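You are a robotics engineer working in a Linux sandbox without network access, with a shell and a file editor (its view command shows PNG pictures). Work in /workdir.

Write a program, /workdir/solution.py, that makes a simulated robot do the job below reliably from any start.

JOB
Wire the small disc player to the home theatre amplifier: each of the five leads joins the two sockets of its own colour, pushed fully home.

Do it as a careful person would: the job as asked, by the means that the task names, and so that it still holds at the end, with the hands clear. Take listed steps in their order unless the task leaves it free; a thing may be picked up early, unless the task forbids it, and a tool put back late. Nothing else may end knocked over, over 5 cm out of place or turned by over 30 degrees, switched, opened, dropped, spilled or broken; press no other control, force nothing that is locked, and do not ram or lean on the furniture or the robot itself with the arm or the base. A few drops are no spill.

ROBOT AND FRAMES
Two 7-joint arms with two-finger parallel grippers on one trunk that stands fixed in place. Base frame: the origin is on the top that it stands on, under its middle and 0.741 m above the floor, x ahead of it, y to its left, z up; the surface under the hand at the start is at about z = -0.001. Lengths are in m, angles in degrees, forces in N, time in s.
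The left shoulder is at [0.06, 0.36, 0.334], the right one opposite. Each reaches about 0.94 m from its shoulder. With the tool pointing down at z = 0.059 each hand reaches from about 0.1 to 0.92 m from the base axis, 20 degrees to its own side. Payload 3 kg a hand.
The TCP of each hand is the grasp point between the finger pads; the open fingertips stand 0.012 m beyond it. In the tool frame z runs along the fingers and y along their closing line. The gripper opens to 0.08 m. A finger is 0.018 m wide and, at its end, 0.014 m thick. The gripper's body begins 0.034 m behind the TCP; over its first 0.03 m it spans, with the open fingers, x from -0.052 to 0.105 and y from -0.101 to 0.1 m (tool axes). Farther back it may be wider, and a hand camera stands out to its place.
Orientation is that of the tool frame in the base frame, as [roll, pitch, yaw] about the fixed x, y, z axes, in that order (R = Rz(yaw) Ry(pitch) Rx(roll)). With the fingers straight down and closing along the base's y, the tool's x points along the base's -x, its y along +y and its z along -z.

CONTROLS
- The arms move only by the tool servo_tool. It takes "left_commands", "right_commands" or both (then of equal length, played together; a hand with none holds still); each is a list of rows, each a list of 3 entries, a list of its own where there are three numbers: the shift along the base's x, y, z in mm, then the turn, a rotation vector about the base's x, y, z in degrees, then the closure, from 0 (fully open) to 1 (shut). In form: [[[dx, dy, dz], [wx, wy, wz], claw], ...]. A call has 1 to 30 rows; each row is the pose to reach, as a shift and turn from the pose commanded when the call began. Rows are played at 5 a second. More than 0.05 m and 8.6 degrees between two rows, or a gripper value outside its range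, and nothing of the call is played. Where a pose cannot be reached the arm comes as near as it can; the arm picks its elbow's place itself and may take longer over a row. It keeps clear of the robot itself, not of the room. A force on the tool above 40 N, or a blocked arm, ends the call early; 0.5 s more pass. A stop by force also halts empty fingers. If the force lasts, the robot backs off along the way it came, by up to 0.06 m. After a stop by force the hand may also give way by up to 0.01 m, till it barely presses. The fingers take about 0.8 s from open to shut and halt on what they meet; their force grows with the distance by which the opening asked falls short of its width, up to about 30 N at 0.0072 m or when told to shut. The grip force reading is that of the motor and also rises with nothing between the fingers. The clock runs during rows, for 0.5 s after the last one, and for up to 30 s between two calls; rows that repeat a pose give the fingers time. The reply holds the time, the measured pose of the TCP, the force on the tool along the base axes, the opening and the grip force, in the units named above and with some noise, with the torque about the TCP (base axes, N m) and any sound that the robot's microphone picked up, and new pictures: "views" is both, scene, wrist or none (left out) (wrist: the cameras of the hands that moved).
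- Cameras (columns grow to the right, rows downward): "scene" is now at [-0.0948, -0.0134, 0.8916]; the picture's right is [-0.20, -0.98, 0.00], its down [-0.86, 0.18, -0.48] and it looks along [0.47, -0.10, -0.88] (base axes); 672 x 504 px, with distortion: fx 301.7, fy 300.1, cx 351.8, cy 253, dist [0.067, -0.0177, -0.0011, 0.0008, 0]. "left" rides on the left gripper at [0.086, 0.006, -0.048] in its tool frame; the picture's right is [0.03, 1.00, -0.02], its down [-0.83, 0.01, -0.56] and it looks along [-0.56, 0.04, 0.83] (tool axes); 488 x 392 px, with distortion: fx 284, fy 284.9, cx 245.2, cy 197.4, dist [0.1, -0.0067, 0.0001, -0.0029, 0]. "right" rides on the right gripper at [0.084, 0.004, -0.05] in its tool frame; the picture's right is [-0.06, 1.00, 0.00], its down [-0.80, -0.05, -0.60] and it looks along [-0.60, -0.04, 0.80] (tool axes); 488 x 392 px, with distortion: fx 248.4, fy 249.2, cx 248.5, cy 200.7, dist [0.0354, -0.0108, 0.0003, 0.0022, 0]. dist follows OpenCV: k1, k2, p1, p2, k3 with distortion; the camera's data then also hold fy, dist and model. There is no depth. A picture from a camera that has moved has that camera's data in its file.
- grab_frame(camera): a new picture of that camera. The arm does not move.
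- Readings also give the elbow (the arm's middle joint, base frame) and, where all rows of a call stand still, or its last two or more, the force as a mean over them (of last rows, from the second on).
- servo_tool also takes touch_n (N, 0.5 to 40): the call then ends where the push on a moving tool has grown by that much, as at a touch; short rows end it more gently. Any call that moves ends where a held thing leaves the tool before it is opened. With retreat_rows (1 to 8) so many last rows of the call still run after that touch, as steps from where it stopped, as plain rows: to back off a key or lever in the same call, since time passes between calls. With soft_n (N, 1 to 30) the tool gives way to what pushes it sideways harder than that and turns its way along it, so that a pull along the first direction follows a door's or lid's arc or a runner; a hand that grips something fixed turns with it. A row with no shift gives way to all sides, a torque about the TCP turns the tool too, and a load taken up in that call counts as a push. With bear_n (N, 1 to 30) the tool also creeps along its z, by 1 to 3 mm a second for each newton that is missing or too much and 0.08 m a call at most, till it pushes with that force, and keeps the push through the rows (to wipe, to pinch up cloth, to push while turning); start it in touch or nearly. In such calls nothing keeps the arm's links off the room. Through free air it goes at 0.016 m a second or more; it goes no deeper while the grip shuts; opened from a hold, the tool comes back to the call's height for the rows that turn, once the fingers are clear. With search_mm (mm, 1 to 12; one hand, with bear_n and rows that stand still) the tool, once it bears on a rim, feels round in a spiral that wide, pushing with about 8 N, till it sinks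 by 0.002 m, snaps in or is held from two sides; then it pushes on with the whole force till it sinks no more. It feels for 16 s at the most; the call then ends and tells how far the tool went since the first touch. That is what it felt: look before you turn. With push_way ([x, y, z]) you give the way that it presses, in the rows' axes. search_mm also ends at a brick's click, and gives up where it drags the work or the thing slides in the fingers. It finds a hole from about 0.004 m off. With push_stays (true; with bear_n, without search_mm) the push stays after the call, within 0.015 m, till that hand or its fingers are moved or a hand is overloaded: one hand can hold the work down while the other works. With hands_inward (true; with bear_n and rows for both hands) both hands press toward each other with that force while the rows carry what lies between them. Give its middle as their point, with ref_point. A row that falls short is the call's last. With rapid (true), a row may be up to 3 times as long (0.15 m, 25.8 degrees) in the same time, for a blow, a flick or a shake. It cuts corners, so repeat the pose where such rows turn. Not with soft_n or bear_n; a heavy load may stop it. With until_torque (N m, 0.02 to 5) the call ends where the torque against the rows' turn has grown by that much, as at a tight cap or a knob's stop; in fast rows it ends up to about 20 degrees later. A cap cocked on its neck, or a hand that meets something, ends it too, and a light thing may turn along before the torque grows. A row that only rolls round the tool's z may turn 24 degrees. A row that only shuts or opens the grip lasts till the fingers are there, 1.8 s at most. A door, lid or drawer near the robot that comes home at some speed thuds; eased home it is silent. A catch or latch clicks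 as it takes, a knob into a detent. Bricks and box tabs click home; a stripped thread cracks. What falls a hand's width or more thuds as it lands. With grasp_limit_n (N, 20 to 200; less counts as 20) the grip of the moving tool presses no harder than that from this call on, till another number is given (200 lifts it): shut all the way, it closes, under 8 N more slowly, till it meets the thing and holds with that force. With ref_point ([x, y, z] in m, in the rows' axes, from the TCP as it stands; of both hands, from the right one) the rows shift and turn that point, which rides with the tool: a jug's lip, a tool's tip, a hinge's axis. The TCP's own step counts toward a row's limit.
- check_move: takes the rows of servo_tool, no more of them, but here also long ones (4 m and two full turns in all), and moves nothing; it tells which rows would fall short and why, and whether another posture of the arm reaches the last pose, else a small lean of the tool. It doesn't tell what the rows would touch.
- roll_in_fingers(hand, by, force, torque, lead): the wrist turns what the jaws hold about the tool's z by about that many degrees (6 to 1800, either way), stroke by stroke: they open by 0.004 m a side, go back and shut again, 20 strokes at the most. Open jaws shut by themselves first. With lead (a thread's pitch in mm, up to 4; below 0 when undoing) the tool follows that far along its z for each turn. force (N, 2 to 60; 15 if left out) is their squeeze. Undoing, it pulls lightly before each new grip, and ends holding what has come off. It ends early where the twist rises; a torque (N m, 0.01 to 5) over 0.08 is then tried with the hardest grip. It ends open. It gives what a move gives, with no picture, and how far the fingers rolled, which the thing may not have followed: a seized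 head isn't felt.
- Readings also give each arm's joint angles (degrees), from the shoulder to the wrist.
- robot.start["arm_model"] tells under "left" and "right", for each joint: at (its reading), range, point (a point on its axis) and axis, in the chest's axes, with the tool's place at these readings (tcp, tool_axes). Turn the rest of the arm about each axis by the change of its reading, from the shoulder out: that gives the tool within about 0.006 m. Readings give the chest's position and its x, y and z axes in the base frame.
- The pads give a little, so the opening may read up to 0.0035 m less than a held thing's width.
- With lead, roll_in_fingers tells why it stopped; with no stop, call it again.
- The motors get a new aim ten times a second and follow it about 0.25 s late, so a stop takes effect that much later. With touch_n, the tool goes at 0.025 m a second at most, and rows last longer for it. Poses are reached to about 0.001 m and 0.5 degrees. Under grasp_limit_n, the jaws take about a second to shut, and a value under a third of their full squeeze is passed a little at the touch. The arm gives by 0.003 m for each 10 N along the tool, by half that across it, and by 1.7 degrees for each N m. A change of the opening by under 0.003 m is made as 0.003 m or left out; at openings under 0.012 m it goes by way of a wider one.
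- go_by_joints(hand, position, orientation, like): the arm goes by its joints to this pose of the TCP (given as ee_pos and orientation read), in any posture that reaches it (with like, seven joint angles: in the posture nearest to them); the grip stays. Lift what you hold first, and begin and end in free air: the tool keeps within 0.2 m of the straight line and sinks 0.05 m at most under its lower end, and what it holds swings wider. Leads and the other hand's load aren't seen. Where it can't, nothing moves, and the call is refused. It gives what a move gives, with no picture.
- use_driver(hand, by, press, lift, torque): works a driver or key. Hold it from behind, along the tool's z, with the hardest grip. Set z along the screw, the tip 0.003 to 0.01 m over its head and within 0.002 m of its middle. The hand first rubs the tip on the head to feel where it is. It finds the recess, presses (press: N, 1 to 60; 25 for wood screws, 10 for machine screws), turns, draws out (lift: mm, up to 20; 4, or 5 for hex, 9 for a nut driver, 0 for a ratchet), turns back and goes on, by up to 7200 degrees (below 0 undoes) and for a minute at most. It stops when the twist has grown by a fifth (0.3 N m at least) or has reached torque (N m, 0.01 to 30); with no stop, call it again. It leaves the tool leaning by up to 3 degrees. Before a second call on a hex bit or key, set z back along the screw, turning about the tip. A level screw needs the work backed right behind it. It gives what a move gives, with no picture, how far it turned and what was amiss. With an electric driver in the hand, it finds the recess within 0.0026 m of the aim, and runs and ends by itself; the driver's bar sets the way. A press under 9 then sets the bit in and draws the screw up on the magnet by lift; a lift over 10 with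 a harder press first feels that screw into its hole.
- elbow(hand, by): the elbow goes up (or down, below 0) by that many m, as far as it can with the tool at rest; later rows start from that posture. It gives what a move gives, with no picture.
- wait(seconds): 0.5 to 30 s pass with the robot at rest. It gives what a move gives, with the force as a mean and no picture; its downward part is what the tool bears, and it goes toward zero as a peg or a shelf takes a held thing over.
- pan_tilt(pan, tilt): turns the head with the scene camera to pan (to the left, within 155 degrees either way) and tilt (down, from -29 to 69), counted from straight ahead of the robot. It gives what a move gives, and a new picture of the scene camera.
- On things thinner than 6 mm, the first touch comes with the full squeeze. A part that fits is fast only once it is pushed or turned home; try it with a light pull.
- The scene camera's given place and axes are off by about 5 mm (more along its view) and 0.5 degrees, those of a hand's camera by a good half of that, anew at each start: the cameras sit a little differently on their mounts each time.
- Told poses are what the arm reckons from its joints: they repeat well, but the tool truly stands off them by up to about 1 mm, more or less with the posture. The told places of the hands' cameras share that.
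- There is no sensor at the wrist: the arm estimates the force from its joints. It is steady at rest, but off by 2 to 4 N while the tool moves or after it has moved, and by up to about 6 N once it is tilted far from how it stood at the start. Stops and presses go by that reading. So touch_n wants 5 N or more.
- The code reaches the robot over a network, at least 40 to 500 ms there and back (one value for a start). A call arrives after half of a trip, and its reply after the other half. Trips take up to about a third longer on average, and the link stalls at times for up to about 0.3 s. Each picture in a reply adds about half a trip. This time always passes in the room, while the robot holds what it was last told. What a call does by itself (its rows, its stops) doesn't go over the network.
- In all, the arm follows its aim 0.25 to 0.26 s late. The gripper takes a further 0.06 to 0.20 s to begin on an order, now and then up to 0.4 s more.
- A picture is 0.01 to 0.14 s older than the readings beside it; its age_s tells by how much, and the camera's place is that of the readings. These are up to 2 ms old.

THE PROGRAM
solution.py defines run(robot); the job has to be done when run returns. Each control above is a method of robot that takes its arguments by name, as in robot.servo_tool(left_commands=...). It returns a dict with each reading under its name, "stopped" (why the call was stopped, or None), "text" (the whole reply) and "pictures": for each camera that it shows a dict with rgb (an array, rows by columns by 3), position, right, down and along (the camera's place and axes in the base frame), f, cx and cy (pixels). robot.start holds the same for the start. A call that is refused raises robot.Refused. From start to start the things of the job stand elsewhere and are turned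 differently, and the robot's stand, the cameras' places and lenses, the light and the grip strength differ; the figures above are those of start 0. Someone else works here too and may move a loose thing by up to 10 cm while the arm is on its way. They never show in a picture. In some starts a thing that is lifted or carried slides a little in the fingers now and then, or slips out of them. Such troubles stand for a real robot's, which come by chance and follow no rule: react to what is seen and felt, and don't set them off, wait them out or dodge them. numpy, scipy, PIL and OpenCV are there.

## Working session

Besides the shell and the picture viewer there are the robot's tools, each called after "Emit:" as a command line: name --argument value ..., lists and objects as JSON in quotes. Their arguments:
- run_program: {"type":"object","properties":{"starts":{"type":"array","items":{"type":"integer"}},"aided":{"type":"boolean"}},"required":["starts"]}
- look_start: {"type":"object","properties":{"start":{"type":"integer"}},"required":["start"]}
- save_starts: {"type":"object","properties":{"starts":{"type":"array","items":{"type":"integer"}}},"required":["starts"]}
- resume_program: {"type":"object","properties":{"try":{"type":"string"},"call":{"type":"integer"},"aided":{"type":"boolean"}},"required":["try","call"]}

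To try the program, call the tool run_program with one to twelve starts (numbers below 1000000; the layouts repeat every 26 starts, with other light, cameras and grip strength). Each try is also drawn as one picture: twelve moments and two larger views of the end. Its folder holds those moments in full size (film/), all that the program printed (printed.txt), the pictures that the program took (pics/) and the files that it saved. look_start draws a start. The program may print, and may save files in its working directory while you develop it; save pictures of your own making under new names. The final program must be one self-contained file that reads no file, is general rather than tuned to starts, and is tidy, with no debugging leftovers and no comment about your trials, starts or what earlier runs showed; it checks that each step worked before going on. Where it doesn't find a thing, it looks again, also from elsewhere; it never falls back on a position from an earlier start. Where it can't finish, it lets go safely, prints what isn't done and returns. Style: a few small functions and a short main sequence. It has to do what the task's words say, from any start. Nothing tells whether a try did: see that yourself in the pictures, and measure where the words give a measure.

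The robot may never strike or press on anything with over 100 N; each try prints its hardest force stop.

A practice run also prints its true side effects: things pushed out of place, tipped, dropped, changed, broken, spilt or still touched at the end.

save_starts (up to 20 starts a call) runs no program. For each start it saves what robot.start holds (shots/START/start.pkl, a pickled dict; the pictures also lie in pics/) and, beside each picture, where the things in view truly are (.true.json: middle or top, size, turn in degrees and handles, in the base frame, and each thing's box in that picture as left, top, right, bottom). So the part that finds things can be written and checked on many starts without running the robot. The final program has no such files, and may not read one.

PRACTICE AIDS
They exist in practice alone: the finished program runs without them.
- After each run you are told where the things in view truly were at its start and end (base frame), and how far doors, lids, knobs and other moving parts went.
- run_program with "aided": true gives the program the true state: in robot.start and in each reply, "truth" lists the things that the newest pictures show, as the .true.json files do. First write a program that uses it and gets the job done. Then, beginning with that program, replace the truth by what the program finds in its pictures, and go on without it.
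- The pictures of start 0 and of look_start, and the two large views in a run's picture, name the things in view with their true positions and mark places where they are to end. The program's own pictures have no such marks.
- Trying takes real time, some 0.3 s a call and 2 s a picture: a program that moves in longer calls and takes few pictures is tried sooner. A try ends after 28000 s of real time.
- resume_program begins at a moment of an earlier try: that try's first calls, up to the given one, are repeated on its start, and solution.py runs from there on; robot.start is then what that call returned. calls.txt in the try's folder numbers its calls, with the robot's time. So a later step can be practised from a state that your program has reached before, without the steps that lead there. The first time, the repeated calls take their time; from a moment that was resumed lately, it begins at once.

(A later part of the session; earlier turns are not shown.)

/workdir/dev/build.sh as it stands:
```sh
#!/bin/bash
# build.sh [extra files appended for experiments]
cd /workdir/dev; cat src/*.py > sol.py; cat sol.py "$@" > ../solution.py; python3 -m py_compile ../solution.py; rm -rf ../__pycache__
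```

```bash
cd /workdir/dev && cat src/g_handle.py; cat dbg.py dbg2.py sm.sh
```

```text
# ---------------------------------------------------------------- handling a lead

def find_boot(view, middle, heading, poses):
    """Which pose (ahead, left, up, dip) off a place a plug seen from behind has; None if it does not show."""
    middles, reach = placed(poses[:, :3], middle, heading), 0.005 * length(middle - view.origin)
    axes = placed(along(-poses[:, 3])[:, [0, 2, 1]], np.zeros(3), heading)

    def fall(ahead, radius):
        rings = (placed((radius + out) * arc(15, 165, 9), middles + ahead * axes, heading) for out in (-reach, reach))
        return contrast(*map(view.brightness, rings)).mean(axis=1)

    scores = (fall(BOOT_END, CABLE_RADIUS) - fall(-BODY_HALF, BOOT_RADIUS)) / 2
    find_boot.score = scores.max()
    return poses[np.argmax(scores)] if scores.max() > 0.42 else None


def seat_in_fingers(arm, colour):
    """The lean that makes the held plug level, and where its middle then lies from the grasp point."""
    usual = np.array([GRIP_BACK, 0, AXIS_HEIGHT - tip_drop(LEAN)])
    poses = lattice([0], np.linspace(-0.0015, 0.0015, 11), [0], np.arange(-14, 60, 0.5))
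    poses[:, :3] += np.outer(np.sin(np.radians(poses[:, 3])), DIP_SHIFT)
    pose = find_boot(arm.look(past_fingers=False), placed(usual[None], arm.position, arm.heading)[0], arm.heading, poses)
    if pose is None or not -4 < pose[3] < 16:
        raise Setback(f"the {colour} plug sits askew in the fingers")
    pose = pose * (1, 0, 1, 1) * (pose[3] > 0)
    return LEAN + pose[3], Rotation.from_euler("y", -pose[3], degrees=True).apply(usual + pose[:3])


def aim_at_plug(bench, view, plug):
    """The spot and heading for the fingers, from a close view of the plug."""
    sightings = chart_of(bench, view, plug.middle, 0.06).plugs(plug.colour)
    seen = distinct([near for near in sightings if length(near.middle - plug.middle) < 0.016
                     and abs((near.middle - plug.middle) @ leftward(plug.heading)) < 0.008], 1)
    if not seen:
        raise Setback(f"the {plug.colour} plug is not where it was seen")
    middle, heading = seen[0].middle, seen[0].heading
    pose = find_boot(view, middle, heading, lattice(np.linspace(-0.005, 0.003, 33), [-0.0007, 0, 0.0007], [0], [0]))
    return middle + ((-0.001 if pose is None else pose[0]) - GRIP_BACK) * along(heading), heading


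def aim_at_cable(bench, view, plug, grip):
    """The spot and heading for the fingers, from a close view of the cable."""
    offsets = chart_of(bench, view, grip.spot, 0.06).cables()[plug.colour] - grip.spot
    aside = offsets[(np.abs(offsets @ along(grip.heading)) < 0.007) & (length(offsets) < 0.02)] @ leftward(grip.heading)
    if len(aside) < 2:
        raise Setback(f"the {plug.colour} cable is not where it was seen")
    print('   AIM', aside[np.abs(aside - min(aside, key=abs)) < 0.006].mean() * 1000)
    return grip.spot + aside[np.abs(aside - min(aside, key=abs)) < 0.006].mean() * leftward(grip.heading), grip.heading


def held_colour(arm):
    """The colour of the cable that leaves the shut fingers, judged against their white."""
    view, edge = arm.look(past_fingers=False), arm.gap / 2 + 0.0118
    cable, white = (np.median(view.colour(arm.position + arm.rotation.apply(points)), axis=0)
                    for points in (lattice([0.012, 0.013, 0.014], [-0.0007, 0, 0.0007], [0.01]),
                                   lattice([0.009], [-edge, edge], [0, 0.003, 0.006])))
    return COLOURS[hue(cable * white.mean() / (white + 1))]


def pick_up(bench, plug, grip):
    """Feel for the top on both sides of the plug or its cable, close the fingers and lift a little."""
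    arm = bench.take_arm(grip.arm)
    arm.move(opening=grip.opening)
    arm.swing(bench.above(grip.spot, TRAVEL_HEIGHT), grip.heading, grip.lean)
    spot, heading = aim_at_cable(bench, arm.look(), plug, grip) if grip.slack else aim_at_plug(bench, arm.look(), plug)
    arm.reach(bench.above(spot, 0.09), heading, grip.lean, step=0.02)
    arm.reach(bench.above(spot, tip_drop(grip.lean) + 0.015), heading, grip.lean, touch_n=10)
    arm.press(-UP, 0.022, 6.0)
    felt = arm.position[2] - tip_drop(grip.lean)
    print('   TOUCH', (felt - bench.top) * 1000)
    if felt > bench.top + (0.0065 if grip.slack else 0.0028):
        raise Setback(f"something lies beside the {plug.colour} lead")
    arm.move(opening=0.0)
    print('   GAP', arm.gap * 1000)
    if not arm.holding or not (arm.gap < 0.0045 if grip.slack else 0.0085 < arm.gap < 0.0115):
        arm.move(opening=grip.opening)
        raise Setback(f"the {plug.colour} lead is not alone in the fingers")
    arm.reach(bench.above(spot, 0.04), heading, grip.lean, step=0.008)
    if grip.slack:
        if held_colour(arm) != plug.colour:
            arm.move(opening=grip.opening)
            raise Setback(f"the fingers took another cable than the {plug.colour} one")
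    else:
        bench.top = felt


def lay_down(bench, plug, panel, grip):
    """Lower what is held while drawing back, so that a dangling plug comes to lie ahead of the fingers.

    A lead that pulls taut on the way is put back where it was taken.
    """
    arm, low = grip.arm, tip_drop(grip.lean) + 0.012
    spot, heading = free_place(bench, plug, panel, grip)
    print('   LAY', spot, heading)
    crest = spot + 0.6 * min(grip.slack, 0.13) * along(heading)
    way = [(bench.above(arm.position, CARRY_HEIGHT), arm.heading),
           (bench.above(crest, max(lift_allowed(bench, plug, grip, crest), CARRY_HEIGHT)), heading),
           (bench.above(spot, low), heading)]
    if any(arm.move(*pose, grip.lean, touch_n=8)["stopped"] for pose in way):
        print('   TAUT')
        spot, heading = grip.spot, grip.heading
        for height in (0.07, low):
            arm.move(bench.above(spot, height), heading, grip.lean, touch_n=15)
    arm.press(-UP, 0.012, 6.0)
    arm.move(arm.position + 0.001 * UP, opening=0.045, hold=4)
    if not grip.slack:
        flatten(bench, arm, spot - 0.035 * along(heading), heading)


def flatten(bench, arm, spot, heading):
    """Press the cable behind a plug that was laid down flat, with the shut fingers."""
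    arm.move(bench.above(arm.position, 0.06), step=0.02)
    arm.move(bench.above(spot, 0.07), heading, 0.0, opening=0.001, hold=4)
    arm.press(-UP, 0.056, 6.0, step=0.002)


def let_go(bench, arm):
    """Open the fingers a little, rise clear of the cables, then open them wide."""
    if arm.opening == 0:
        arm.move(opening=max(arm.gap + 0.008, 0.013))
    if arm.opening < WIDE_OPEN:
        arm.move(bench.above(arm.position - 0.012 * along(arm.heading), TRAVEL_HEIGHT), step=0.02)
        arm.move(opening=WIDE_OPEN)


def refind_panel(panel, view):
    """Follow a box that has shifted. Tells whether it is still about where it was."""
    before = panel.middle
    if not (fit_panel(panel, [view], 0.024) or fit_panel(panel, [view], 0.11)):
        raise Setback("a row of sockets does not show where it should")
    return length(panel.middle - before) < 0.012


def heard_snap(replies):
    return any("snap" in (reply.get("heard") or "") for reply in replies)


def push(arm, panel, distance, force):
    """Push toward the box in short steps, yielding to side loads, which would wedge the pin, and rock the plug.

    Tells whether it was heard to snap in, and whether it bore the whole push.
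    """
    way, start, rocks, replies = along(panel.heading), arm.position, list(1.4 * PROBES), []
    while rocks and len(replies) < 24 and not heard_snap(replies[:-1]) and (arm.position - start) @ way < distance:
        missing, side_load = force + arm.force @ way, arm.force - (arm.force @ way) * way
        left, up = rocks.pop(0) if missing < 6 and not heard_snap(replies) else (0.0, 0.0)
        goal = np.array([*arm.position[:2], start[2] + up]) + left * leftward(panel.heading)
        replies.append(arm.move(goal + GIVE * (side_load + min(1.3 * missing, 13.0) * way), hold=2))
    return heard_snap([*replies, arm.move(arm.position + GIVE * arm.force)]), not rocks


def insert(bench, arm, panel, colour):
    """Guide the held plug's pin into its socket, probing around it if need be. Tells whether it snapped in."""
    def place(short, left=0.0, up=0.0):
        socket = bench.above(panel.socket(colour), HEIGHT_PER_PITCH * panel.pitch)
        return placed((-BODY_HALF - short, left, up) - hold[None], socket, panel.heading)[0]

    def depth():
        print('   SHORT', (place(0) - arm.position) @ along(panel.heading) * 1000, snapped)
        on_rim = PIN_END - BODY_HALF + (PIN_END - BOOT_END) * panel.oversize
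        return (arm.position - place(on_rim)) @ along(panel.heading)

    arm.reach(bench.above(arm.position, CARRY_HEIGHT), arm.heading, LEAN, step=0.012)
    for left, up in PROBES:
        for _ in range(2):
            before = bench.above(panel.socket(colour) - 0.0835 * along(panel.heading), CARRY_HEIGHT - 0.005)
            arm.reach(before, panel.heading, LEAN, step=0.02)
            if refind_panel(panel, arm.look()):
                break
        lean, hold = seat_in_fingers(arm, colour)
        for short in (0.03, 0.025, 0.021, 0.018):
            arm.reach(place(short, left, up), panel.heading, lean, step=0.02)
        snapped = heard_snap(arm.press(along(panel.heading), 0.03, 9.0))
        if not snapped and ENTERED / 2 < depth() < 1.5 * ENTERED:
            snapped, _ = push(arm, panel, ENTERED, 10.0)
        if depth() > ENTERED:
            fit_panel(panel, [arm.look()], 0.016, shift_only=True)
        if snapped or depth() > ENTERED:
            return snapped or push(arm, panel, 0.014, 22.0)[0]
        arm.reach(place(0.03, left, up), panel.heading, lean, step=0.005)
    raise Setback(f"the {colour} plug does not find its socket")


def protrusion(view, panel, colour):
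    """How far the plug in a socket stands out from home; None if there is no plug."""
    shift = find_boot(view, panel.socket(colour) - BODY_HALF * along(panel.heading), panel.heading,
                      lattice(np.linspace(-0.012, 0.003, 61), np.linspace(-0.004, 0.004, 17), [0], [0]))
    return None if shift is None else -shift[0] - (BODY_HALF - BOOT_END) * panel.oversize


def face_panel(bench, arm, panel, place):
    arm.reach(bench.above(place - 0.06 * along(panel.heading), TRAVEL_HEIGHT), panel.heading, 0.0)
    view = arm.look()
    refind_panel(panel, view)
    return view


def push_from_behind(bench, arm, panel, colour, out, snapped):
    """Take a plug by its boot, so that the fingers bear on its body, and push harder till it has snapped in."""
    behind = panel.socket(colour) - (np.clip(out, 0, 0.005) + 0.0405) * along(panel.heading)
    arm.reach(bench.above(behind, 0.08), panel.heading, LEAN + 2, opening=0.018, hold=2)
    arm.reach(bench.above(behind, HEIGHT_PER_PITCH * panel.pitch + 0.003), panel.heading, LEAN + 2, touch_n=10)
    arm.move(opening=0.0)
    if not arm.holding:
        panel.filled.discard(colour)
        raise Setback(f"the fingers feel no plug in the {colour} socket")
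    heard, pressed = push(arm, panel, 0.008, 24.0) if snapped else push(arm, panel, 0.02, 31.0)
    print('   BOOT', 's' * heard + 'p' * pressed, arm.gap * 1000)
    return snapped or heard, (snapped or heard or pressed) and arm.holding


def push_home(bench, arm, panel, colour, snapped):
    """Push a plug till it is seen to sit flush after a snap or the full push, following the box if that gives way."""
    pressed = False
    panel.home.discard(colour)
    for _ in range(8):
        panel.filled.add(colour)
        out = protrusion(face_panel(bench, arm, panel, (panel.middle + panel.socket(colour)) / 2), panel, colour)
        if out is None:
            panel.filled.discard(colour)
            raise Setback(f"the {colour} plug is not in its socket")
        if (snapped or pressed) and out < (FLUSH if snapped and pressed else FLUSH / 2):
            return panel.home.add(colour)
        try:
            snapped, pressed = push_from_behind(bench, arm, panel, colour, out, snapped)
        finally:
            let_go(bench, arm)
    raise Setback(f"the {colour} plug does not go home")


def deal_with(bench, plug, panel, grip):
    """Plug one end in or, where it cannot be taken well enough for that, lay it somewhere better."""
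    bench.tried[plug.colour].append(grip.spot)
    try:
        pick_up(bench, plug, grip)
        if not (grip.slack or grip.halfway):
            snapped = insert(bench, grip.arm, panel, plug.colour)
            let_go(bench, grip.arm)
            push_home(bench, grip.arm, panel, plug.colour, snapped)
            bench.tried[plug.colour].clear()
    finally:
        if grip.arm.holding:
            lay_down(bench, plug, panel, grip)
        let_go(bench, grip.arm)




# ======== development only
import pickle as _pk, zlib as _z, time as _t, traceback as _tb
np.set_printoptions(precision=4, suppress=True, linewidth=200)
_LOG=[]
class _Spy:
    def __init__(s, robot):
        s._r=robot; s.Refused=robot.Refused; s.start=robot.start; s._note('start',{},robot.start)
    def _note(s,name,kw,r):
        d=dict(r)
        d['pictures']={c:{**{k:v for k,v in p.items() if k!='rgb'},'crc':_z.crc32(np.ascontiguousarray(p['rgb']).tobytes())} for c,p in (r.get('pictures') or {}).items()}
        st=[f.name for f in _tb.extract_stack()[:-2] if 'solution' in f.filename]
        _LOG.append((name,kw,d,st))
        h=kw.get('hand') or kw.get('camera') or ('left' if 'left_commands' in kw else 'right')
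        if name!='grab_frame' and h+'_ee_pos' in r:
            print(f"#{len(_LOG)-1} {'/'.join(x for x in st if x not in('run','_run','move','wire','deal_with'))[-48:]} {name[:5]} {h[0]} t{r['t']} p{r[h+'_ee_pos']} o{r[h+'_orientation']} F{r[h+'_wrist_force']} g{r[h+'_finger_gap']} {r.get('heard') or ''} {(r.get('stopped') or '')[:150]}")
        else: print(f"#{len(_LOG)-1} {name} {h}")
    def __getattr__(s,name):
        f=getattr(s._r,name)
        def g(**kw):
            try: r=f(**kw)
            except s.Refused as e:
                _LOG.append((name,kw,str(e),[])); print('REFUSED',name,str(e)[:300]); raise
            s._note(name,kw,r); return r
        return g
_run=run
def run(robot):
    import sys
    out=sys.stdout; sys.stdout=open('log.txt','w',buffering=1)
    try: _run(_Spy(robot))
    finally:
        _pk.dump(_LOG,open('log.pkl','wb')); sys.stdout.close(); sys.stdout=out
        print(''.join(l for l in open('log.txt') if l[0] not in '# LR')[-600:])

_fp=fit_panel
def fit_panel(panel,views,doubt,**k):
    ok=_fp(panel,views,doubt,**k)
    print('   FIT',panel.middle,'%.2f %.5f'%(panel.heading,panel.pitch),np.round(disc_scores(views[-1],panel,np.array([[*panel.middle,panel.heading,panel.pitch]]),0.0015)[0],2),doubt,ok)
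    return ok
_fb=find_boot
def find_boot(view,middle,heading,shifts):
    r=_fb(view,middle,heading,shifts); inhand=shifts[:,3].any()
    print('   DIP' if inhand else '   OUT',None if r is None else r[3] if inhand else -r[0]*1000,'q%d'%(find_boot.score*100)); return r
_in=inspect
def inspect(bench):
    print('  ==== inspect'); _in(bench)
_dw=deal_with
def deal_with(bench,plug,panel,grip):
    d=plug.middle-bench.point(0,0,0)
    print('  ====',plug.colour,'PA'[panel is bench.panels[1]],grip.arm.side,'at d%.3f s%.3f h%.0f q%.2f'%(-d@along(bench.heading),d@leftward(bench.heading),wrapped(plug.heading-bench.heading),plug.quality),'slack %.3f cost %.1f%s'%(grip.slack,grip.cost,'HALF'*bool(grip.halfway)))
    _LOG.append(('note',{},'note',dict(plugs=[vars(p) for p in bench.plugs],cables=bench.cables,grip={k:v for k,v in vars(grip).items() if k!='arm'},panels=[{**vars(p),'filled':set(p.filled)} for p in bench.panels],top=bench.top,tried={k:list(v) for k,v in bench.tried.items()})))
    return _dw(bench,plug,panel,grip)
#!/bin/bash
# one line per cycle
for r in "$@"; do echo "== $r"; grep -vE '^#|FIT|Warning|tint =' /workdir/runs/$r/log.txt | python3 -c "
import sys,re,os
skip=os.environ.get('SKIP','zzzz'); n=0
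for l in sys.stdin:
    if re.search(skip,l): continue
    l=l.rstrip()
    if '====' in l:
        m=re.match(r'\s*==== (\w+) (\w) (\w)\w+ at d(\S+) s(\S+) h(\S+) q(\S+) slack (\S+) cost (\S+)',l)
        if m: c,p,a,d,s,h,q,sl,co=m.groups(); l='%d %s %s %s d%.0f s%.0f h%s q%.1f%s c%s'%(n,c[:3],p,a,float(d)*100,float(s)*100,h,float(q),' TUG%.0f'%(float(sl)*100) if float(sl) else '',co); n+=1
        print('\n'+l.strip(),end=' |')
    else:
        l=re.sub(r'-?\d+\.\d*(e-?\d+)?',lambda m:('%.1f'%float(m.group(0))) if 'LAY' not in l else '%.2f'%float(m.group(0)),l)
        if 'LAY' in l: l='LAY'
        for a,b in (('TOUCH ','T'),('AIM ','a'),('GAP ','G'),('DIP ','D'),('SHORT ','S'),(' False',''),(' True','+'),('OUT ','O'),('Looking again:','!!')): l=l.replace(a,b)
        print(' '+re.sub(r'\s+',' ',l).strip(),end='')
print()"; done
```

```bash
cd /workdir/dev && ./build.sh dbg2.py dbg.py && nproc && df -h /workdir | tail -1 && ls /workdir/runs | tail -3
```

```text
2
/dev/vda        252G  2.7G   79G   4% /
031_start34
031_start38
031_start78
```

Emit:
run_program --starts '[104,60,40,41,43,45,49,50]'

```text
start 104: the simulator could not run this start; take another

start 60: the program ran to its end; ended at 1405 s after 859 calls; force stops 0; side effects: none; picture: runs/032_start60/film.png
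truly, at the start (base frame, m): green signal lead middle [0.275, 0.373, -0.001]; green signal plug middle [0.397, 0.278, 0.003], turned 41.0 degrees; green signal plug middle [0.333, 0.297, 0.003], turned 70.0 degrees; white signal lead middle [0.248, 0.171, -0.001]; white signal plug middle [0.378, 0.141, 0.003], turned 64.0 degrees; white signal plug middle [0.353, 0.088, 0.003], turned 64.0 degrees; yellow signal lead middle [0.255, 0.021, -0.001]; yellow signal plug middle [0.386, 0.056, 0.003], turned 106.0 degrees; yellow signal plug middle [0.383, -0.009, 0.003], turned 80.0 degrees; red signal lead middle [0.219, -0.156, -0.001]; red signal plug middle [0.323, -0.114, 0.003], turned 105.0 degrees; red signal plug middle [0.368, -0.168, 0.003], turned 80.0 degrees; blue signal lead middle [0.283, -0.209, -0.001]; blue signal plug middle [0.412, -0.211, 0.003], turned 74.0 degrees; blue signal plug middle [0.407, -0.245, 0.003], turned 60.0 degrees; home theatre amplifier middle [0.547, -0.131, 0.047], turned -90.0 degrees
truly, at the end (base frame, m): green signal lead middle [0.336, -0.013, 0.027]; green signal plug middle [0.414, 0.155, 0.039], turned 106.0 degrees; green signal plug middle [0.441, -0.171, 0.039], turned 90.0 degrees; white signal lead middle [0.347, 0.072, 0.031]; white signal plug middle [0.395, 0.233, 0.039], turned 105.0 degrees; white signal plug middle [0.44, -0.092, 0.039], turned 90.0 degrees; yellow signal lead middle [0.32, -0.039, 0.013]; yellow signal plug middle [0.434, 0.079, 0.039], turned 104.0 degrees; yellow signal plug middle [0.441, -0.132, 0.039], turned 90.0 degrees; red signal lead middle [0.312, 0.055, 0.016]; red signal plug middle [0.405, 0.195, 0.039], turned 104.0 degrees; red signal plug middle [0.44, -0.052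, 0.039], turned 90.0 degrees; blue signal lead middle [0.338, -0.058, 0.021]; blue signal plug middle [0.425, 0.118, 0.039], turned 104.0 degrees; blue signal plug middle [0.441, -0.211, 0.039], turned 90.0 degrees; home theatre amplifier middle [0.547, -0.131, 0.047], turned -90.0 degrees
All ten plugs are home.

start 40: the program ran to its end; ended at 1193 s after 645 calls; force stops 0; side effects: none; picture: runs/032_start40/film.png
truly, at the start (base frame, m): green signal lead middle [0.307, 0.299, 0.001]; green signal plug middle [0.435, 0.271, 0.004], turned 82.0 degrees; green signal plug middle [0.368, 0.201, 0.004], turned 12.0 degrees; white signal lead middle [0.284, 0.1, 0.001]; white signal plug middle [0.414, 0.117, 0.004], turned 85.0 degrees; white signal plug middle [0.409, 0.059, 0.004], turned 83.0 degrees; yellow signal lead middle [0.31, 0.072, 0.003]; yellow signal plug middle [0.394, -0.024, 0.004], turned 36.0 degrees; yellow signal plug middle [0.356, -0.043, 0.004], turned 48.0 degrees; red signal lead middle [0.279, -0.079, 0.001]; red signal plug middle [0.452, -0.093, 0.004], turned 86.0 degrees; red signal plug middle [0.331, -0.145, 0.004], turned 84.0 degrees; blue signal lead middle [0.248, -0.207, 0.001]; blue signal plug middle [0.358, -0.25, 0.004], turned 42.0 degrees; blue signal plug middle [0.331, -0.315, 0.004], turned 18.0 degrees; home theatre amplifier middle [0.559, -0.181, 0.045], turned -95.0 degrees
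truly, at the end (base frame, m): green signal lead middle [0.412, -0.022, 0.021]; green signal plug middle [0.525, 0.136, 0.038], turned 82.0 degrees; green signal plug middle [0.465, -0.208, 0.038], turned 83.0 degrees; white signal lead middle [0.422, 0.051, 0.016]; white signal plug middle [0.536, 0.21, 0.037], turned 83.0 degrees; white signal plug middle [0.472, -0.134, 0.038], turned 83.0 degrees; yellow signal lead middle [0.382, -0.033, 0.012]; yellow signal plug middle [0.514, 0.063, 0.037], turned 82.0 degrees; yellow signal plug middle [0.469, -0.171, 0.037], turned 84.0 degrees; red signal lead middle [0.42, 0.049, 0.016]; red signal plug middle [0.529, 0.173, 0.038], turned -96.0 degrees; red signal plug middle [0.476, -0.097, 0.037], turned 84.0 degrees; blue signal lead middle [0.406, -0.061, 0.02]; blue signal plug middle [0.52, 0.099, 0.038], turned 83.0 degrees; blue signal plug middle [0.461, -0.245, 0.038], turned 83.0 degrees; home theatre amplifier middle [0.567, -0.181, 0.045], turned -96.0 degrees
All ten plugs are home.

start 41: the program ran to its end; ended at 1961 s after 1184 calls; force stops 0; side effects: none; picture: runs/032_start41/film.png
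truly, at the start (base frame, m): green signal lead middle [0.274, -0.015, -0.004]; green signal plug middle [0.362, 0.086, -0.001], turned 126.0 degrees; green signal plug middle [0.395, 0.037, -0.001], turned 126.0 degrees; white signal lead middle [0.284, -0.097, -0.003]; white signal plug middle [0.396, -0.031, -0.001], turned 111.0 degrees; white signal plug middle [0.42, -0.084, -0.001], turned 105.0 degrees; yellow signal lead middle [0.293, -0.148, -0.005]; yellow signal plug middle [0.428, -0.131, -0.001], turned 93.0 degrees; yellow signal plug middle [0.416, -0.188, -0.001], turned 85.0 degrees; red signal lead middle [0.354, -0.292, -0.005]; red signal plug middle [0.457, -0.233, -0.001], turned 90.0 degrees; red signal plug middle [0.499, -0.312, -0.001], turned 69.0 degrees; blue signal lead middle [0.422, -0.525, -0.005]; blue signal plug middle [0.467, -0.426, -0.001], turned 129.0 degrees; blue signal plug middle [0.545, -0.435, -0.001], turned 119.0 degrees; small disc player middle [0.57, -0.007, 0.028], turned -77.0 degrees
truly, at the end (base frame, m): green signal lead middle [0.426, -0.217, 0.019]; green signal plug middle [0.467, -0.03, 0.035], turned 103.0 degrees; green signal plug middle [0.541, -0.351, 0.035], turned -76.0 degrees; white signal lead middle [0.396, -0.136, 0.017]; white signal plug middle [0.449, 0.047, 0.035], turned 104.0 degrees; white signal plug middle [0.523, -0.273, 0.035], turned 102.0 degrees; yellow signal lead middle [0.397, -0.235, 0.006]; yellow signal plug middle [0.485, -0.108, 0.035], turned 103.0 degrees; yellow signal plug middle [0.532, -0.312, 0.035], turned 103.0 degrees; red signal lead middle [0.395, -0.151, 0.01]; red signal plug middle [0.458, 0.009, 0.035], turned 103.0 degrees; red signal plug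 middle [0.514, -0.234, 0.035], turned 103.0 degrees; blue signal lead middle [0.421, -0.245, 0.017]; blue signal plug middle [0.476, -0.069, 0.035], turned 103.0 degrees; blue signal plug middle [0.55, -0.39, 0.035], turned 102.0 degrees; home theatre amplifier middle [0.636, -0.289, 0.043], turned -77.0 degrees
All ten plugs are home.

start 43: the program ran to its end; ended at 1591 s after 763 calls; force stops 0; side effects: none; picture: runs/032_start43/film.png
truly, at the start (base frame, m): green signal lead middle [0.275, 0.364, -0.004]; green signal plug middle [0.403, 0.328, -0.001], turned 62.0 degrees; green signal plug middle [0.376, 0.277, -0.001], turned 62.0 degrees; white signal lead middle [0.306, 0.198, -0.004]; white signal plug middle [0.423, 0.132, -0.001], turned 51.0 degrees; white signal plug middle [0.392, 0.102, -0.001], turned 43.0 degrees; yellow signal lead middle [0.336, -0.06, -0.003]; yellow signal plug middle [0.416, 0.066, -0.001], turned 151.0 degrees; yellow signal plug middle [0.435, -0.015, -0.001], turned 155.0 degrees; red signal lead middle [0.259, -0.143, -0.003]; red signal plug middle [0.359, -0.077, -0.001], turned 122.0 degrees; red signal plug middle [0.4, -0.119, -0.001], turned 105.0 degrees; blue signal lead middle [0.272, -0.179, -0.004]; blue signal plug middle [0.406, -0.191, -0.001], turned 71.0 degrees; blue signal plug middle [0.386, -0.246, -0.001], turned 71.0 degrees; small disc player middle [0.551, 0.191, 0.028], turned -86.0 degrees
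truly, at the end (base frame, m): green signal lead middle [0.365, 0.018, 0.016]; green signal plug middle [0.449, 0.185, 0.035], turned 94.0 degrees; green signal plug middle [0.469, -0.144, 0.035], turned 93.0 degrees; white signal lead middle [0.362, 0.093, 0.012]; white signal plug middle [0.444, 0.263, 0.035], turned 94.0 degrees; white signal plug middle [0.464, -0.066, 0.035], turned 93.0 degrees; yellow signal lead middle [0.346, -0.003, 0.007]; yellow signal plug middle [0.454, 0.106, 0.035], turned 94.0 degrees; yellow signal plug middle [0.467, -0.105, 0.035], turned 94.0 degrees; red signal lead middle [0.372, 0.093, 0.02]; red signal plug middle [0.446, 0.224, 0.035], turned -85.0 degrees; red signal plug middle [0.461, -0.027, 0.035], turned -86.0 degrees; blue signal lead middle [0.368, -0.026, 0.016]; blue signal plug middle [0.452, 0.145, 0.035], turned 94.0 degrees; blue signal plug middle [0.472, -0.183, 0.035], turned 93.0 degrees; home theatre amplifier middle [0.571, -0.098, 0.043], turned -86.0 degrees
All ten plugs are home.

start 45: the program ran to its end; ended at 875 s after 597 calls; force stops 0; side effects: none; picture: runs/032_start45/film.png
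truly, at the start (base frame, m): green signal lead middle [0.181, 0.182, -0.001]; green signal plug middle [0.27, 0.216, 0.002], turned 74.0 degrees; green signal plug middle [0.339, 0.142, 0.002], turned 80.0 degrees; white signal lead middle [0.221, 0.021, 0.0]; white signal plug middle [0.328, 0.075, 0.002], turned 86.0 degrees; white signal plug middle [0.359, -0.051, 0.002], turned 61.0 degrees; yellow signal lead middle [0.265, 0.031, -0.001]; yellow signal plug middle [0.397, 0.099, 0.002], turned 127.0 degrees; yellow signal plug middle [0.368, 0.027, 0.002], turned 129.0 degrees; red signal lead middle [0.209, -0.14, 0.0]; red signal plug middle [0.343, -0.109, 0.002], turned 90.0 degrees; red signal plug middle [0.332, -0.154, 0.002], turned 100.0 degrees; blue signal lead middle [0.211, -0.181, -0.001]; blue signal plug middle [0.338, -0.208, 0.002], turned 67.0 degrees; blue signal plug middle [0.321, -0.255, 0.002], turned 69.0 degrees; home theatre amplifier middle [0.509, -0.153, 0.043], turned -91.0 degrees
truly, at the end (base frame, m): green signal lead middle [0.181, 0.182, -0.001]; green signal plug middle [0.27, 0.216, 0.002], turned 74.0 degrees; green signal plug middle [0.339, 0.142, 0.002], turned 80.0 degrees; white signal lead middle [0.355, 0.07, 0.014]; white signal plug middle [0.456, 0.235, 0.036], turned 89.0 degrees; white signal plug middle [0.428, -0.108, 0.035], turned 85.0 degrees; yellow signal lead middle [0.344, -0.01, 0.016]; yellow signal plug middle [0.425, -0.145, 0.036], turned -95.0 degrees; yellow signal plug middle [0.452, 0.087, 0.035], turned -91.0 degrees; red signal lead middle [0.335, 0.071, 0.015]; red signal plug middle [0.455, 0.198, 0.036], turned 89.0 degrees; red signal plug middle [0.431, -0.071, 0.036],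 turned 85.0 degrees; blue signal lead middle [0.347, -0.04, 0.021]; blue signal plug middle [0.453, 0.124, 0.036], turned 88.0 degrees; blue signal plug middle [0.418, -0.219, 0.036], turned 85.0 degrees; home theatre amplifier middle [0.523, -0.153, 0.043], turned -95.0 degrees

start 49: the program ran to its end; ended at 1095 s after 679 calls; force stops 0; side effects: none; picture: runs/032_start49/film.png
truly, at the start (base frame, m): green signal lead middle [0.292, 0.238, 0.0]; green signal plug middle [0.417, 0.237, 0.003], turned 68.0 degrees; green signal plug middle [0.416, 0.214, 0.003], turned 79.0 degrees; white signal lead middle [0.319, 0.142, 0.0]; white signal plug middle [0.419, 0.128, 0.003], turned 38.0 degrees; white signal plug middle [0.433, 0.042, 0.003], turned 37.0 degrees; yellow signal lead middle [0.301, -0.011, 0.0]; yellow signal plug middle [0.402, 0.042, 0.003], turned 88.0 degrees; yellow signal plug middle [0.444, -0.002, 0.003], turned 117.0 degrees; red signal lead middle [0.259, -0.11, 0.0]; red signal plug middle [0.401, -0.102, 0.003], turned 85.0 degrees; red signal plug middle [0.366, -0.171, 0.003], turned 63.0 degrees; blue signal lead middle [0.258, -0.192, 0.0]; blue signal plug middle [0.325, -0.25, 0.003], turned 27.0 degrees; blue signal plug middle [0.4, -0.236, 0.003], turned 70.0 degrees; home theatre amplifier middle [0.548, -0.193, 0.044], turned -104.0 degrees
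truly, at the end (base frame, m): green signal lead middle [0.393, -0.017, 0.019]; green signal plug middle [0.52, 0.126, 0.037], turned 80.0 degrees; green signal plug middle [0.445, -0.202, 0.037], turned 74.0 degrees; white signal lead middle [0.413, 0.053, 0.014]; white signal plug middle [0.534, 0.199, 0.037], turned 80.0 degrees; white signal plug middle [0.465, -0.131, 0.037], turned 74.0 degrees; yellow signal lead middle [0.372, -0.053, 0.012]; yellow signal plug middle [0.506, 0.054, 0.037], turned 79.0 degrees; yellow signal plug middle [0.455, -0.167, 0.037], turned 75.0 degrees; red signal lead middle [0.43, 0.016, 0.035]; red signal plug middle [0.527, 0.163, 0.037], turned -100.0 degrees; red signal plug middle [0.475, -0.095, 0.037], turned 75.0 degrees; blue signal lead middle [0.386, -0.054, 0.018]; blue signal plug middle [0.513, 0.09, 0.037], turned 80.0 degrees; blue signal plug middle [0.436, -0.238, 0.037], turned 74.0 degrees; home theatre amplifier middle [0.55, -0.193, 0.044], turned -105.0 degrees
All ten plugs are home.

start 50: the program ran to its end; ended at 1342 s after 680 calls; force stops 0; side effects: none; picture: runs/032_start50/film.png
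truly, at the start (base frame, m): green signal lead middle [0.235, 0.199, -0.007]; green signal plug middle [0.365, 0.23, -0.003], turned 91.0 degrees; green signal plug middle [0.366, 0.172, -0.003], turned 91.0 degrees; white signal lead middle [0.195, 0.04, -0.005]; white signal plug middle [0.263, 0.083, -0.003], turned 164.0 degrees; white signal plug middle [0.331, 0.055, -0.003], turned 85.0 degrees; yellow signal lead middle [0.285, -0.038, -0.007]; yellow signal plug middle [0.407, 0.02, -0.003], turned 122.0 degrees; yellow signal plug middle [0.413, -0.043, -0.003], turned 84.0 degrees; red signal lead middle [0.291, -0.19, -0.007]; red signal plug middle [0.435, -0.149, -0.003], turned 89.0 degrees; red signal plug middle [0.374, -0.172, -0.003], turned 147.0 degrees; blue signal lead middle [0.297, -0.24, -0.005]; blue signal plug middle [0.456, -0.254, -0.003], turned 64.0 degrees; blue signal plug middle [0.36, -0.318, -0.003], turned 112.0 degrees; home theatre amplifier middle [0.586, -0.156, 0.041], turned -81.0 degrees
truly, at the end (base frame, m): green signal lead middle [0.394, -0.057, 0.033]; green signal plug middle [0.437, 0.117, 0.033], turned -80.0 degrees; green signal plug middle [0.488, -0.211, 0.032], turned -82.0 degrees; white signal lead middle [0.37, 0.017, 0.012]; white signal plug middle [0.475, -0.133, 0.033], turned 98.0 degrees; white signal plug middle [0.425, 0.195, 0.033], turned -81.0 degrees; yellow signal lead middle [0.35, -0.082, 0.006]; yellow signal plug middle [0.449, 0.039, 0.033], turned 99.0 degrees; yellow signal plug middle [0.482, -0.172, 0.033], turned 99.0 degrees; red signal lead middle [0.34, 0.014, 0.011]; red signal plug middle [0.431, 0.156, 0.033], turned 99.0 degrees; red signal plug middle [0.469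, -0.094, 0.033], turned 99.0 degrees; blue signal lead middle [0.394, -0.097, 0.022]; blue signal plug middle [0.494, -0.251, 0.033], turned 98.0 degrees; blue signal plug middle [0.443, 0.078, 0.033], turned 100.0 degrees; home theatre amplifier middle [0.586, -0.156, 0.041], turned -81.0 degrees
All ten plugs are home.
```

```bash
cd /workdir/dev; ./sm.sh 032_start45 032_start41 032_start60 | sed -E 's/ q[0-9.]+//g' | cut -c1-220; for r in 60 40 41 43 45 49 50; do echo $r $(grep -c thud ../runs/032_start$r/log.txt); done; tail -5 ../runs/032_start45/log.txt | cut -c1-250; cat ../runs/032_start45/printed.txt | tail; ls ../runs/032_start45 ../runs/032_start104
```

```text
== 032_start45

0 whi A l d7 s-5 h-30 c0.7 | O1.3 T0.0 G9.7 D0.0 S3.4 S3.4 S3.8 O0.5
1 whi P r d11 s7 h15 TUG4 c3.4 | a-1.0 T0.2 G1.4 LAY
2 whi P r d18 s10 h57 c0.7 | O0.7 T-0.2 G9.7 D0.5 S5.8 S5.8 S5.8 O3.5 BOOT s 5.4 O0.3
3 yel A r d5 s2 h46 TUG11 c3.4 | a-0.6 T0.3 G1.4 LAY
4 yel A r d8 s7 h47 c0.8 | O0.3 T0.1 G9.4 D0.0 S3.7 S3.7 S4.2 O-0.8
5 yel P r d18 s8 h57 c0.7 | O0.3 T0.0 G9.7 D0.0 S8.1 S3.6 S4.5 O1.7 BOOT s 5.4 O-0.5
6 red P l d10 s-12 h4 TUG4 c2.8HALF | a1.3 T-0.1 G1.8 LAY
7 red A l d10 s-16 h-26 c0.6 | O1.5 T0.0 G9.7 D-0.5 S3.3 S3.3 S3.3 O1.2 BOOT 5.4 O0.5
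8 red P r d20 s6 h63 c0.7 | O0.5 T0.0 G9.7 D1.5 S9.9 S6.5 S6.8 O-0.3
9 blu P l d10 s-22 h-21 c0.6HALF | O1.5 T-0.1 G9.7 LAY
10 blu A l d11 s-27 h-23 c0.6 | O0.3 T-0.1 G9.7 D0.0 S3.4 S3.4 S1.9 O-0.3
11 blu P l d12 s-12 h23 c0.8 | O-0.5 T0.0 G9.7 D0.5 S7.6 S5.2 S4.6 O-0.5
==== inspect | O-0.0 ONone O-0.5 O-0.3 O-0.0 O0.3 ONone O-0.3 O-0.8 O0.5
==== inspect | O-0.3 ONone O-0.5 O-0.3 O0.3 O-0.3 ONone O-0.0 O-1.0 O0.3
==== inspect | O-0.0 ONone O-0.3 O-0.3 O0.3 O-0.8 ONone O-0.3 O-1.0 O-0.3
==== inspect | O-0.3 ONone O-0.5 O-0.3 O0.3 O-0.0 ONone O-0.5 O-1.0 O-0.0 Leads that are not done: green.
== 032_start41

0 yel A r d10 s0 h-20 c0.8 | O3.0 T1.0 G10.8 D2.0 S6.1 S6.1 S6.4 O2.5
1 yel P r d7 s6 h24 c0.6 | O2.8 T0.1 G10.8 D2.0 S8.7 S8.7 S11.9 O2.3
2 red P l d7 s-5 h-13 c0.7HALF | O3.5 T0.0 G10.8 LAY
3 red P l d15 s7 h2 c0.8 | O2.5 T-0.1 G10.8 D1.0 S7.2 S7.2 S7.7 O2.0
4 red A l d3 s-14 h-69 TUG12 c3.3 | a2.5 T-0.1 G2.5 LAY
5 red A l d11 s-5 h-60 TUG4 c3.3 | a2.1 T0.0 G2.2 LAY
6 red A l d10 s-7 h-15 c0.8 | O3.3 T-0.1 G10.8 D1.0 S8.5 S8.5 S9.1 O1.7
7 whi A r d15 s-35 h47 c0.6 | !! the white plug is not where it was seen.
8 whi A r d18 s-38 h-135 c0.9 | !! the white plug is not where it was seen.
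9 whi A r d16 s-36 h45 TUG14 c4.7 | a2.4 T0.1 G1.8 !! the fingers took another cable than the white one.
10 whi A r d15 s-35 h47 TUG9 c4.8 | a-0.0 T0.4 G2.2 !! the fingers took another cable than the white one.
11 whi A r d13 s-34 h46 c0.6 | !! the white plug is not where it was seen.
12 whi A r d19 s-40 h-143 c0.9 | !! the white plug is not where it was seen.
13 gre A r d7 s23 h24 c0.6HALF | O3.0 T0.1 G10.8 LAY
14 gre P r d9 s28 h28 c0.5 | O3.3 T0.1 G10.8 D1.0 S7.9 S7.9 S8.7 O1.7
15 gre A l d12 s5 h-41 TUG12 c3.3 | a-0.6 T-0.1 G2.5 LAY
16 blu P r d11 s-24 h38 c0.6HALF | O3.0 T-0.2 G10.8 LAY
17 gre A l d18 s-2 h-84 TUG26 c5.7 | a0.6 T0.2 G1.8 LAY
18 gre A l d7 s-2 h-69 TUG11 c4.5 | !! the green cable is not where it was seen.
19 gre A l d7 s-2 h-68 TUG11 c10.0 | !! the green cable is not where it was seen.
20 gre A l d7 s-2 h-68 TUG8 c10.9 | a-0.5 T4.7 G2.9 !! the left hand did not get where it was sent.
21 gre A r d6 s-2 h-54 TUG10 c11.7 | a-7.8 T4.9 G0.0 !! the green lead is not alone in the fingers.
22 blu A r d4 s-27 h14 TUG4 c3.1 | a-1.6 T0.2 G1.8 LAY
23 blu A r d15 s-23 h52 c0.7 | O3.0 T0.1 G10.8 D1.5 S7.4 S7.4 S10.6 O2.5
24 blu P r d19 s-16 h60 TUG4 c3.1 | a-2.2 !! the right hand did not get where it was sent.
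25 blu P r d19 s-16 h60 TUG6 c3.8 | a-2.3 !! the right hand did not get where it was sent.
26 blu P r d19 s-16 h60 TUG8 c4.4 | a-1.0 T0.2 G2.2 LAY
27 blu P r d20 s-25 h78 c0.8 | ONone T0.0 G10.4 D0.0 S5.2 S5.2 S6.1 O2.0
28 gre A r d5 s-2 h-69 TUG13 c12.4 | a1.7 T3.9 G2.9 !! the fingers took another cable than the green one.
29 gre A r d4 s-2 h-62 TUG13 c12.9 | a-0.2 T5.3 G2.2 LAY
30 gre A l d2 s1 h27 TUG24 c14.0 | a1.0 T3.6 G2.2 !! the fingers took another cable than the green one.
31 gre A l d2 s1 h33 TUG23 c13.9 | a-0.6 T-0.1 G2.9 !! the fingers took another cable than the green one.
32 gre A l d9 s10 h103 TUG21 c8.7 | a1.8 T0.0 G2.2 LAY
33 gre A l d12 s12 h145 TUG17 c10.2 | a0.2 T0.1 G2.2 LAY
34 whi P l d8 s9 h-75 TUG15 c6.6 | a1.0 T-0.1 G2.2 LAY
35 gre A l d9 s9 h-53 TUG7 c8.9 | a1.4 T6.7 !! something lies beside the green lead.
36 whi A r d12 s16 h47 c0.6 | O1.5 T0.0 G10.8 D7.5 S5.7 S5.7 S6.8 O2.0
37 whi P r d6 s12 h30 TUG8 c9.0 | a6.5 T11.4 !! something lies beside the white lead.
38 whi P r d7 s12 h42 TUG10 c9.7 | a6.9 T5.8 G2.2 LAY
39 whi P r d18 s19 h87 c0.7 | O4.2 T0.1 G10.8 D2.5 S8.2 S8.2 S8.3 O2.0
40 gre A r d8 s8 h-31 c5.6 | O-3.0 T3.8 !! something lies beside the green lead.
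41 gre A r d8 s8 h-25 c10.6 | O-2.3 T3.8 !! something lies beside the green lead.
42 gre A l d9 s8 h-24 TUG9 c10.9 | a-2.1 T-0.1 G2.5 LAY
43 gre A r d19 s16 h27 c0.9 | O0.7 T-0.1 G10.4 LAY !! the right hand did not get where it was sent.
44 gre A r d18 s19 h55 c0.7 | O1.0 T0.0 G10.8 D9.5 S5.6 S5.6 S8.2 O2.3 All ten plugs are home.
== 032_start60

0 yel P r d6 s2 h11 c0.6 | O2.5 T0.5 G10.9 D1.0 S9.3 S9.3 S9.6 O5.5 BOOT s 5.9 O2.3
1 yel A l d6 s-4 h-6 c0.6 | O2.8 T-0.3 G10.9 D0.0 S7.6 S7.6 S7.7 O1.7
2 whi A r d10 s6 h-28 TUG4 c3.0 | a0.4 T0.2 G2.4 LAY
3 whi A l d10 s-4 h-42 c0.6 | O1.3 T0.1 G10.9 D6.5 S7.2 S7.2 S7.1 O1.0
4 whi P r d6 s12 h33 TUG4 c2.7 | a-1.6 T0.3 G2.4 LAY
5 whi P r d18 s15 h80 c0.7 | O3.8 T0.0 G10.9 D0.5 S1.4 S1.4 S2.7 O1.5
6 red P l d13 s-14 h14 c0.9HALF | O2.5 T-0.3 G10.9 LAY
7 red A l d9 s-20 h-27 c0.6 | O2.5 T0.1 G10.5 D-1.0 S7.9 S7.9 S8.9 O2.0
8 red P r d20 s6 h74 c0.7 | O2.0 T0.3 G10.9 D0.5 S4.8 S4.8 S5.9 O4.5 BOOT s 5.9 O1.5
9 blu P l d4 s-24 h-15 TUG7 c3.1HALF | a-0.3 T-0.3 G2.4 LAY
10 blu A l d6 s-27 h-14 c0.7 | O-0.0 T-0.3 G10.9 D1.5 S6.7 S6.7 S6.8 O1.7
11 blu P l d15 s-17 h7 c0.8 | O1.3 T0.2 G10.5 D-3.0 S6.2 S6.2 S6.8 O2.8
12 gre A r d12 s26 h-20 c0.9 | O3.0 T0.3 G10.9 !! the right hand did not get where it was sent.
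13 gre A r d10 s18 h-29 TUG4 c3.5 | a0.2 T0.0 G2.1 LAY
14 gre A l d17 s-18 h-50 c0.7 | O3.5 T-0.4 G10.9 D0.0 S6.8 S6.8 S6.7 O1.7
15 gre P r d10 s15 h78 TUG8 c8.5 | a-1.5 T3.8 G0.0 !! the green lead is not alone in the fingers.
16 gre P r d10 s15 h71 TUG10 c9.2 | a-2.3 T4.0 G0.0 !! the green lead is not alone in the fingers.
17 gre P r d10 s15 h73 TUG12 c9.8 | a-2.5 T0.2 G1.8 LAY TAUT
18 gre P r d11 s11 h77 TUG14 c10.6 | a-1.5 T3.7 G2.1 LAY TAUT
19 gre P r d11 s16 h84 c5.7 | !! the green plug is not where it was seen.
20 gre P r d11 s16 h83 c10.7 | !! the green plug is not where it was seen.
21 gre P r d11 s16 h84 TUG5 c11.5 | a-2.2 T3.7 G2.1 LAY TAUT
22 gre P r d9 s16 h79 TUG11 c12.5 | a-2.2 T4.1 G3.2 !! the fingers took another cable than the green one.
23 gre P r d9 s16 h80 TUG13 c13.2 | a-0.9 T3.6 G1.8 LAY
24 gre P r d11 s11 h44 TUG7 c7.4 | a0.6 T0.4 G2.1 LAY
25 gre P r d18 s15 h68 c0.5 | O-1.3 T0.4 G10.9 D7.5 S-0.4 S-0.4 S0.5 O3.0
==== inspect | O1.7 O2.3 O1.7 O2.0 O1.7 O1.7 O2.3 O2.5 O2.3 O2.0 All ten plugs are home.
60 0
40 0
41 1
43 0
45 0
49 0
50 0
   OUT -1.0000000000000009 q110
   OUT -0.0 q129
#608 raise_hands/swing go_by l t872.4 p[0.3483, 0.1741, 0.2562] o[-180.0, -25.1, 176.8] F[-0.2, -1.0, -0.4] g0.0799  
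#609 raise_hands/swing go_by r t875.3 p[0.3287, -0.1457, 0.2566] o[179.8, -25.1, 176.3] F[-0.4, -0.3, 0.7] g0.0799  
Leads that are not done: green.

../runs/032_start104:
log.txt
pics
printed.txt
solution.py

../runs/032_start45:
calls.txt
film
film.png
log.pkl
log.txt
pics
printed.txt
solution.py
```

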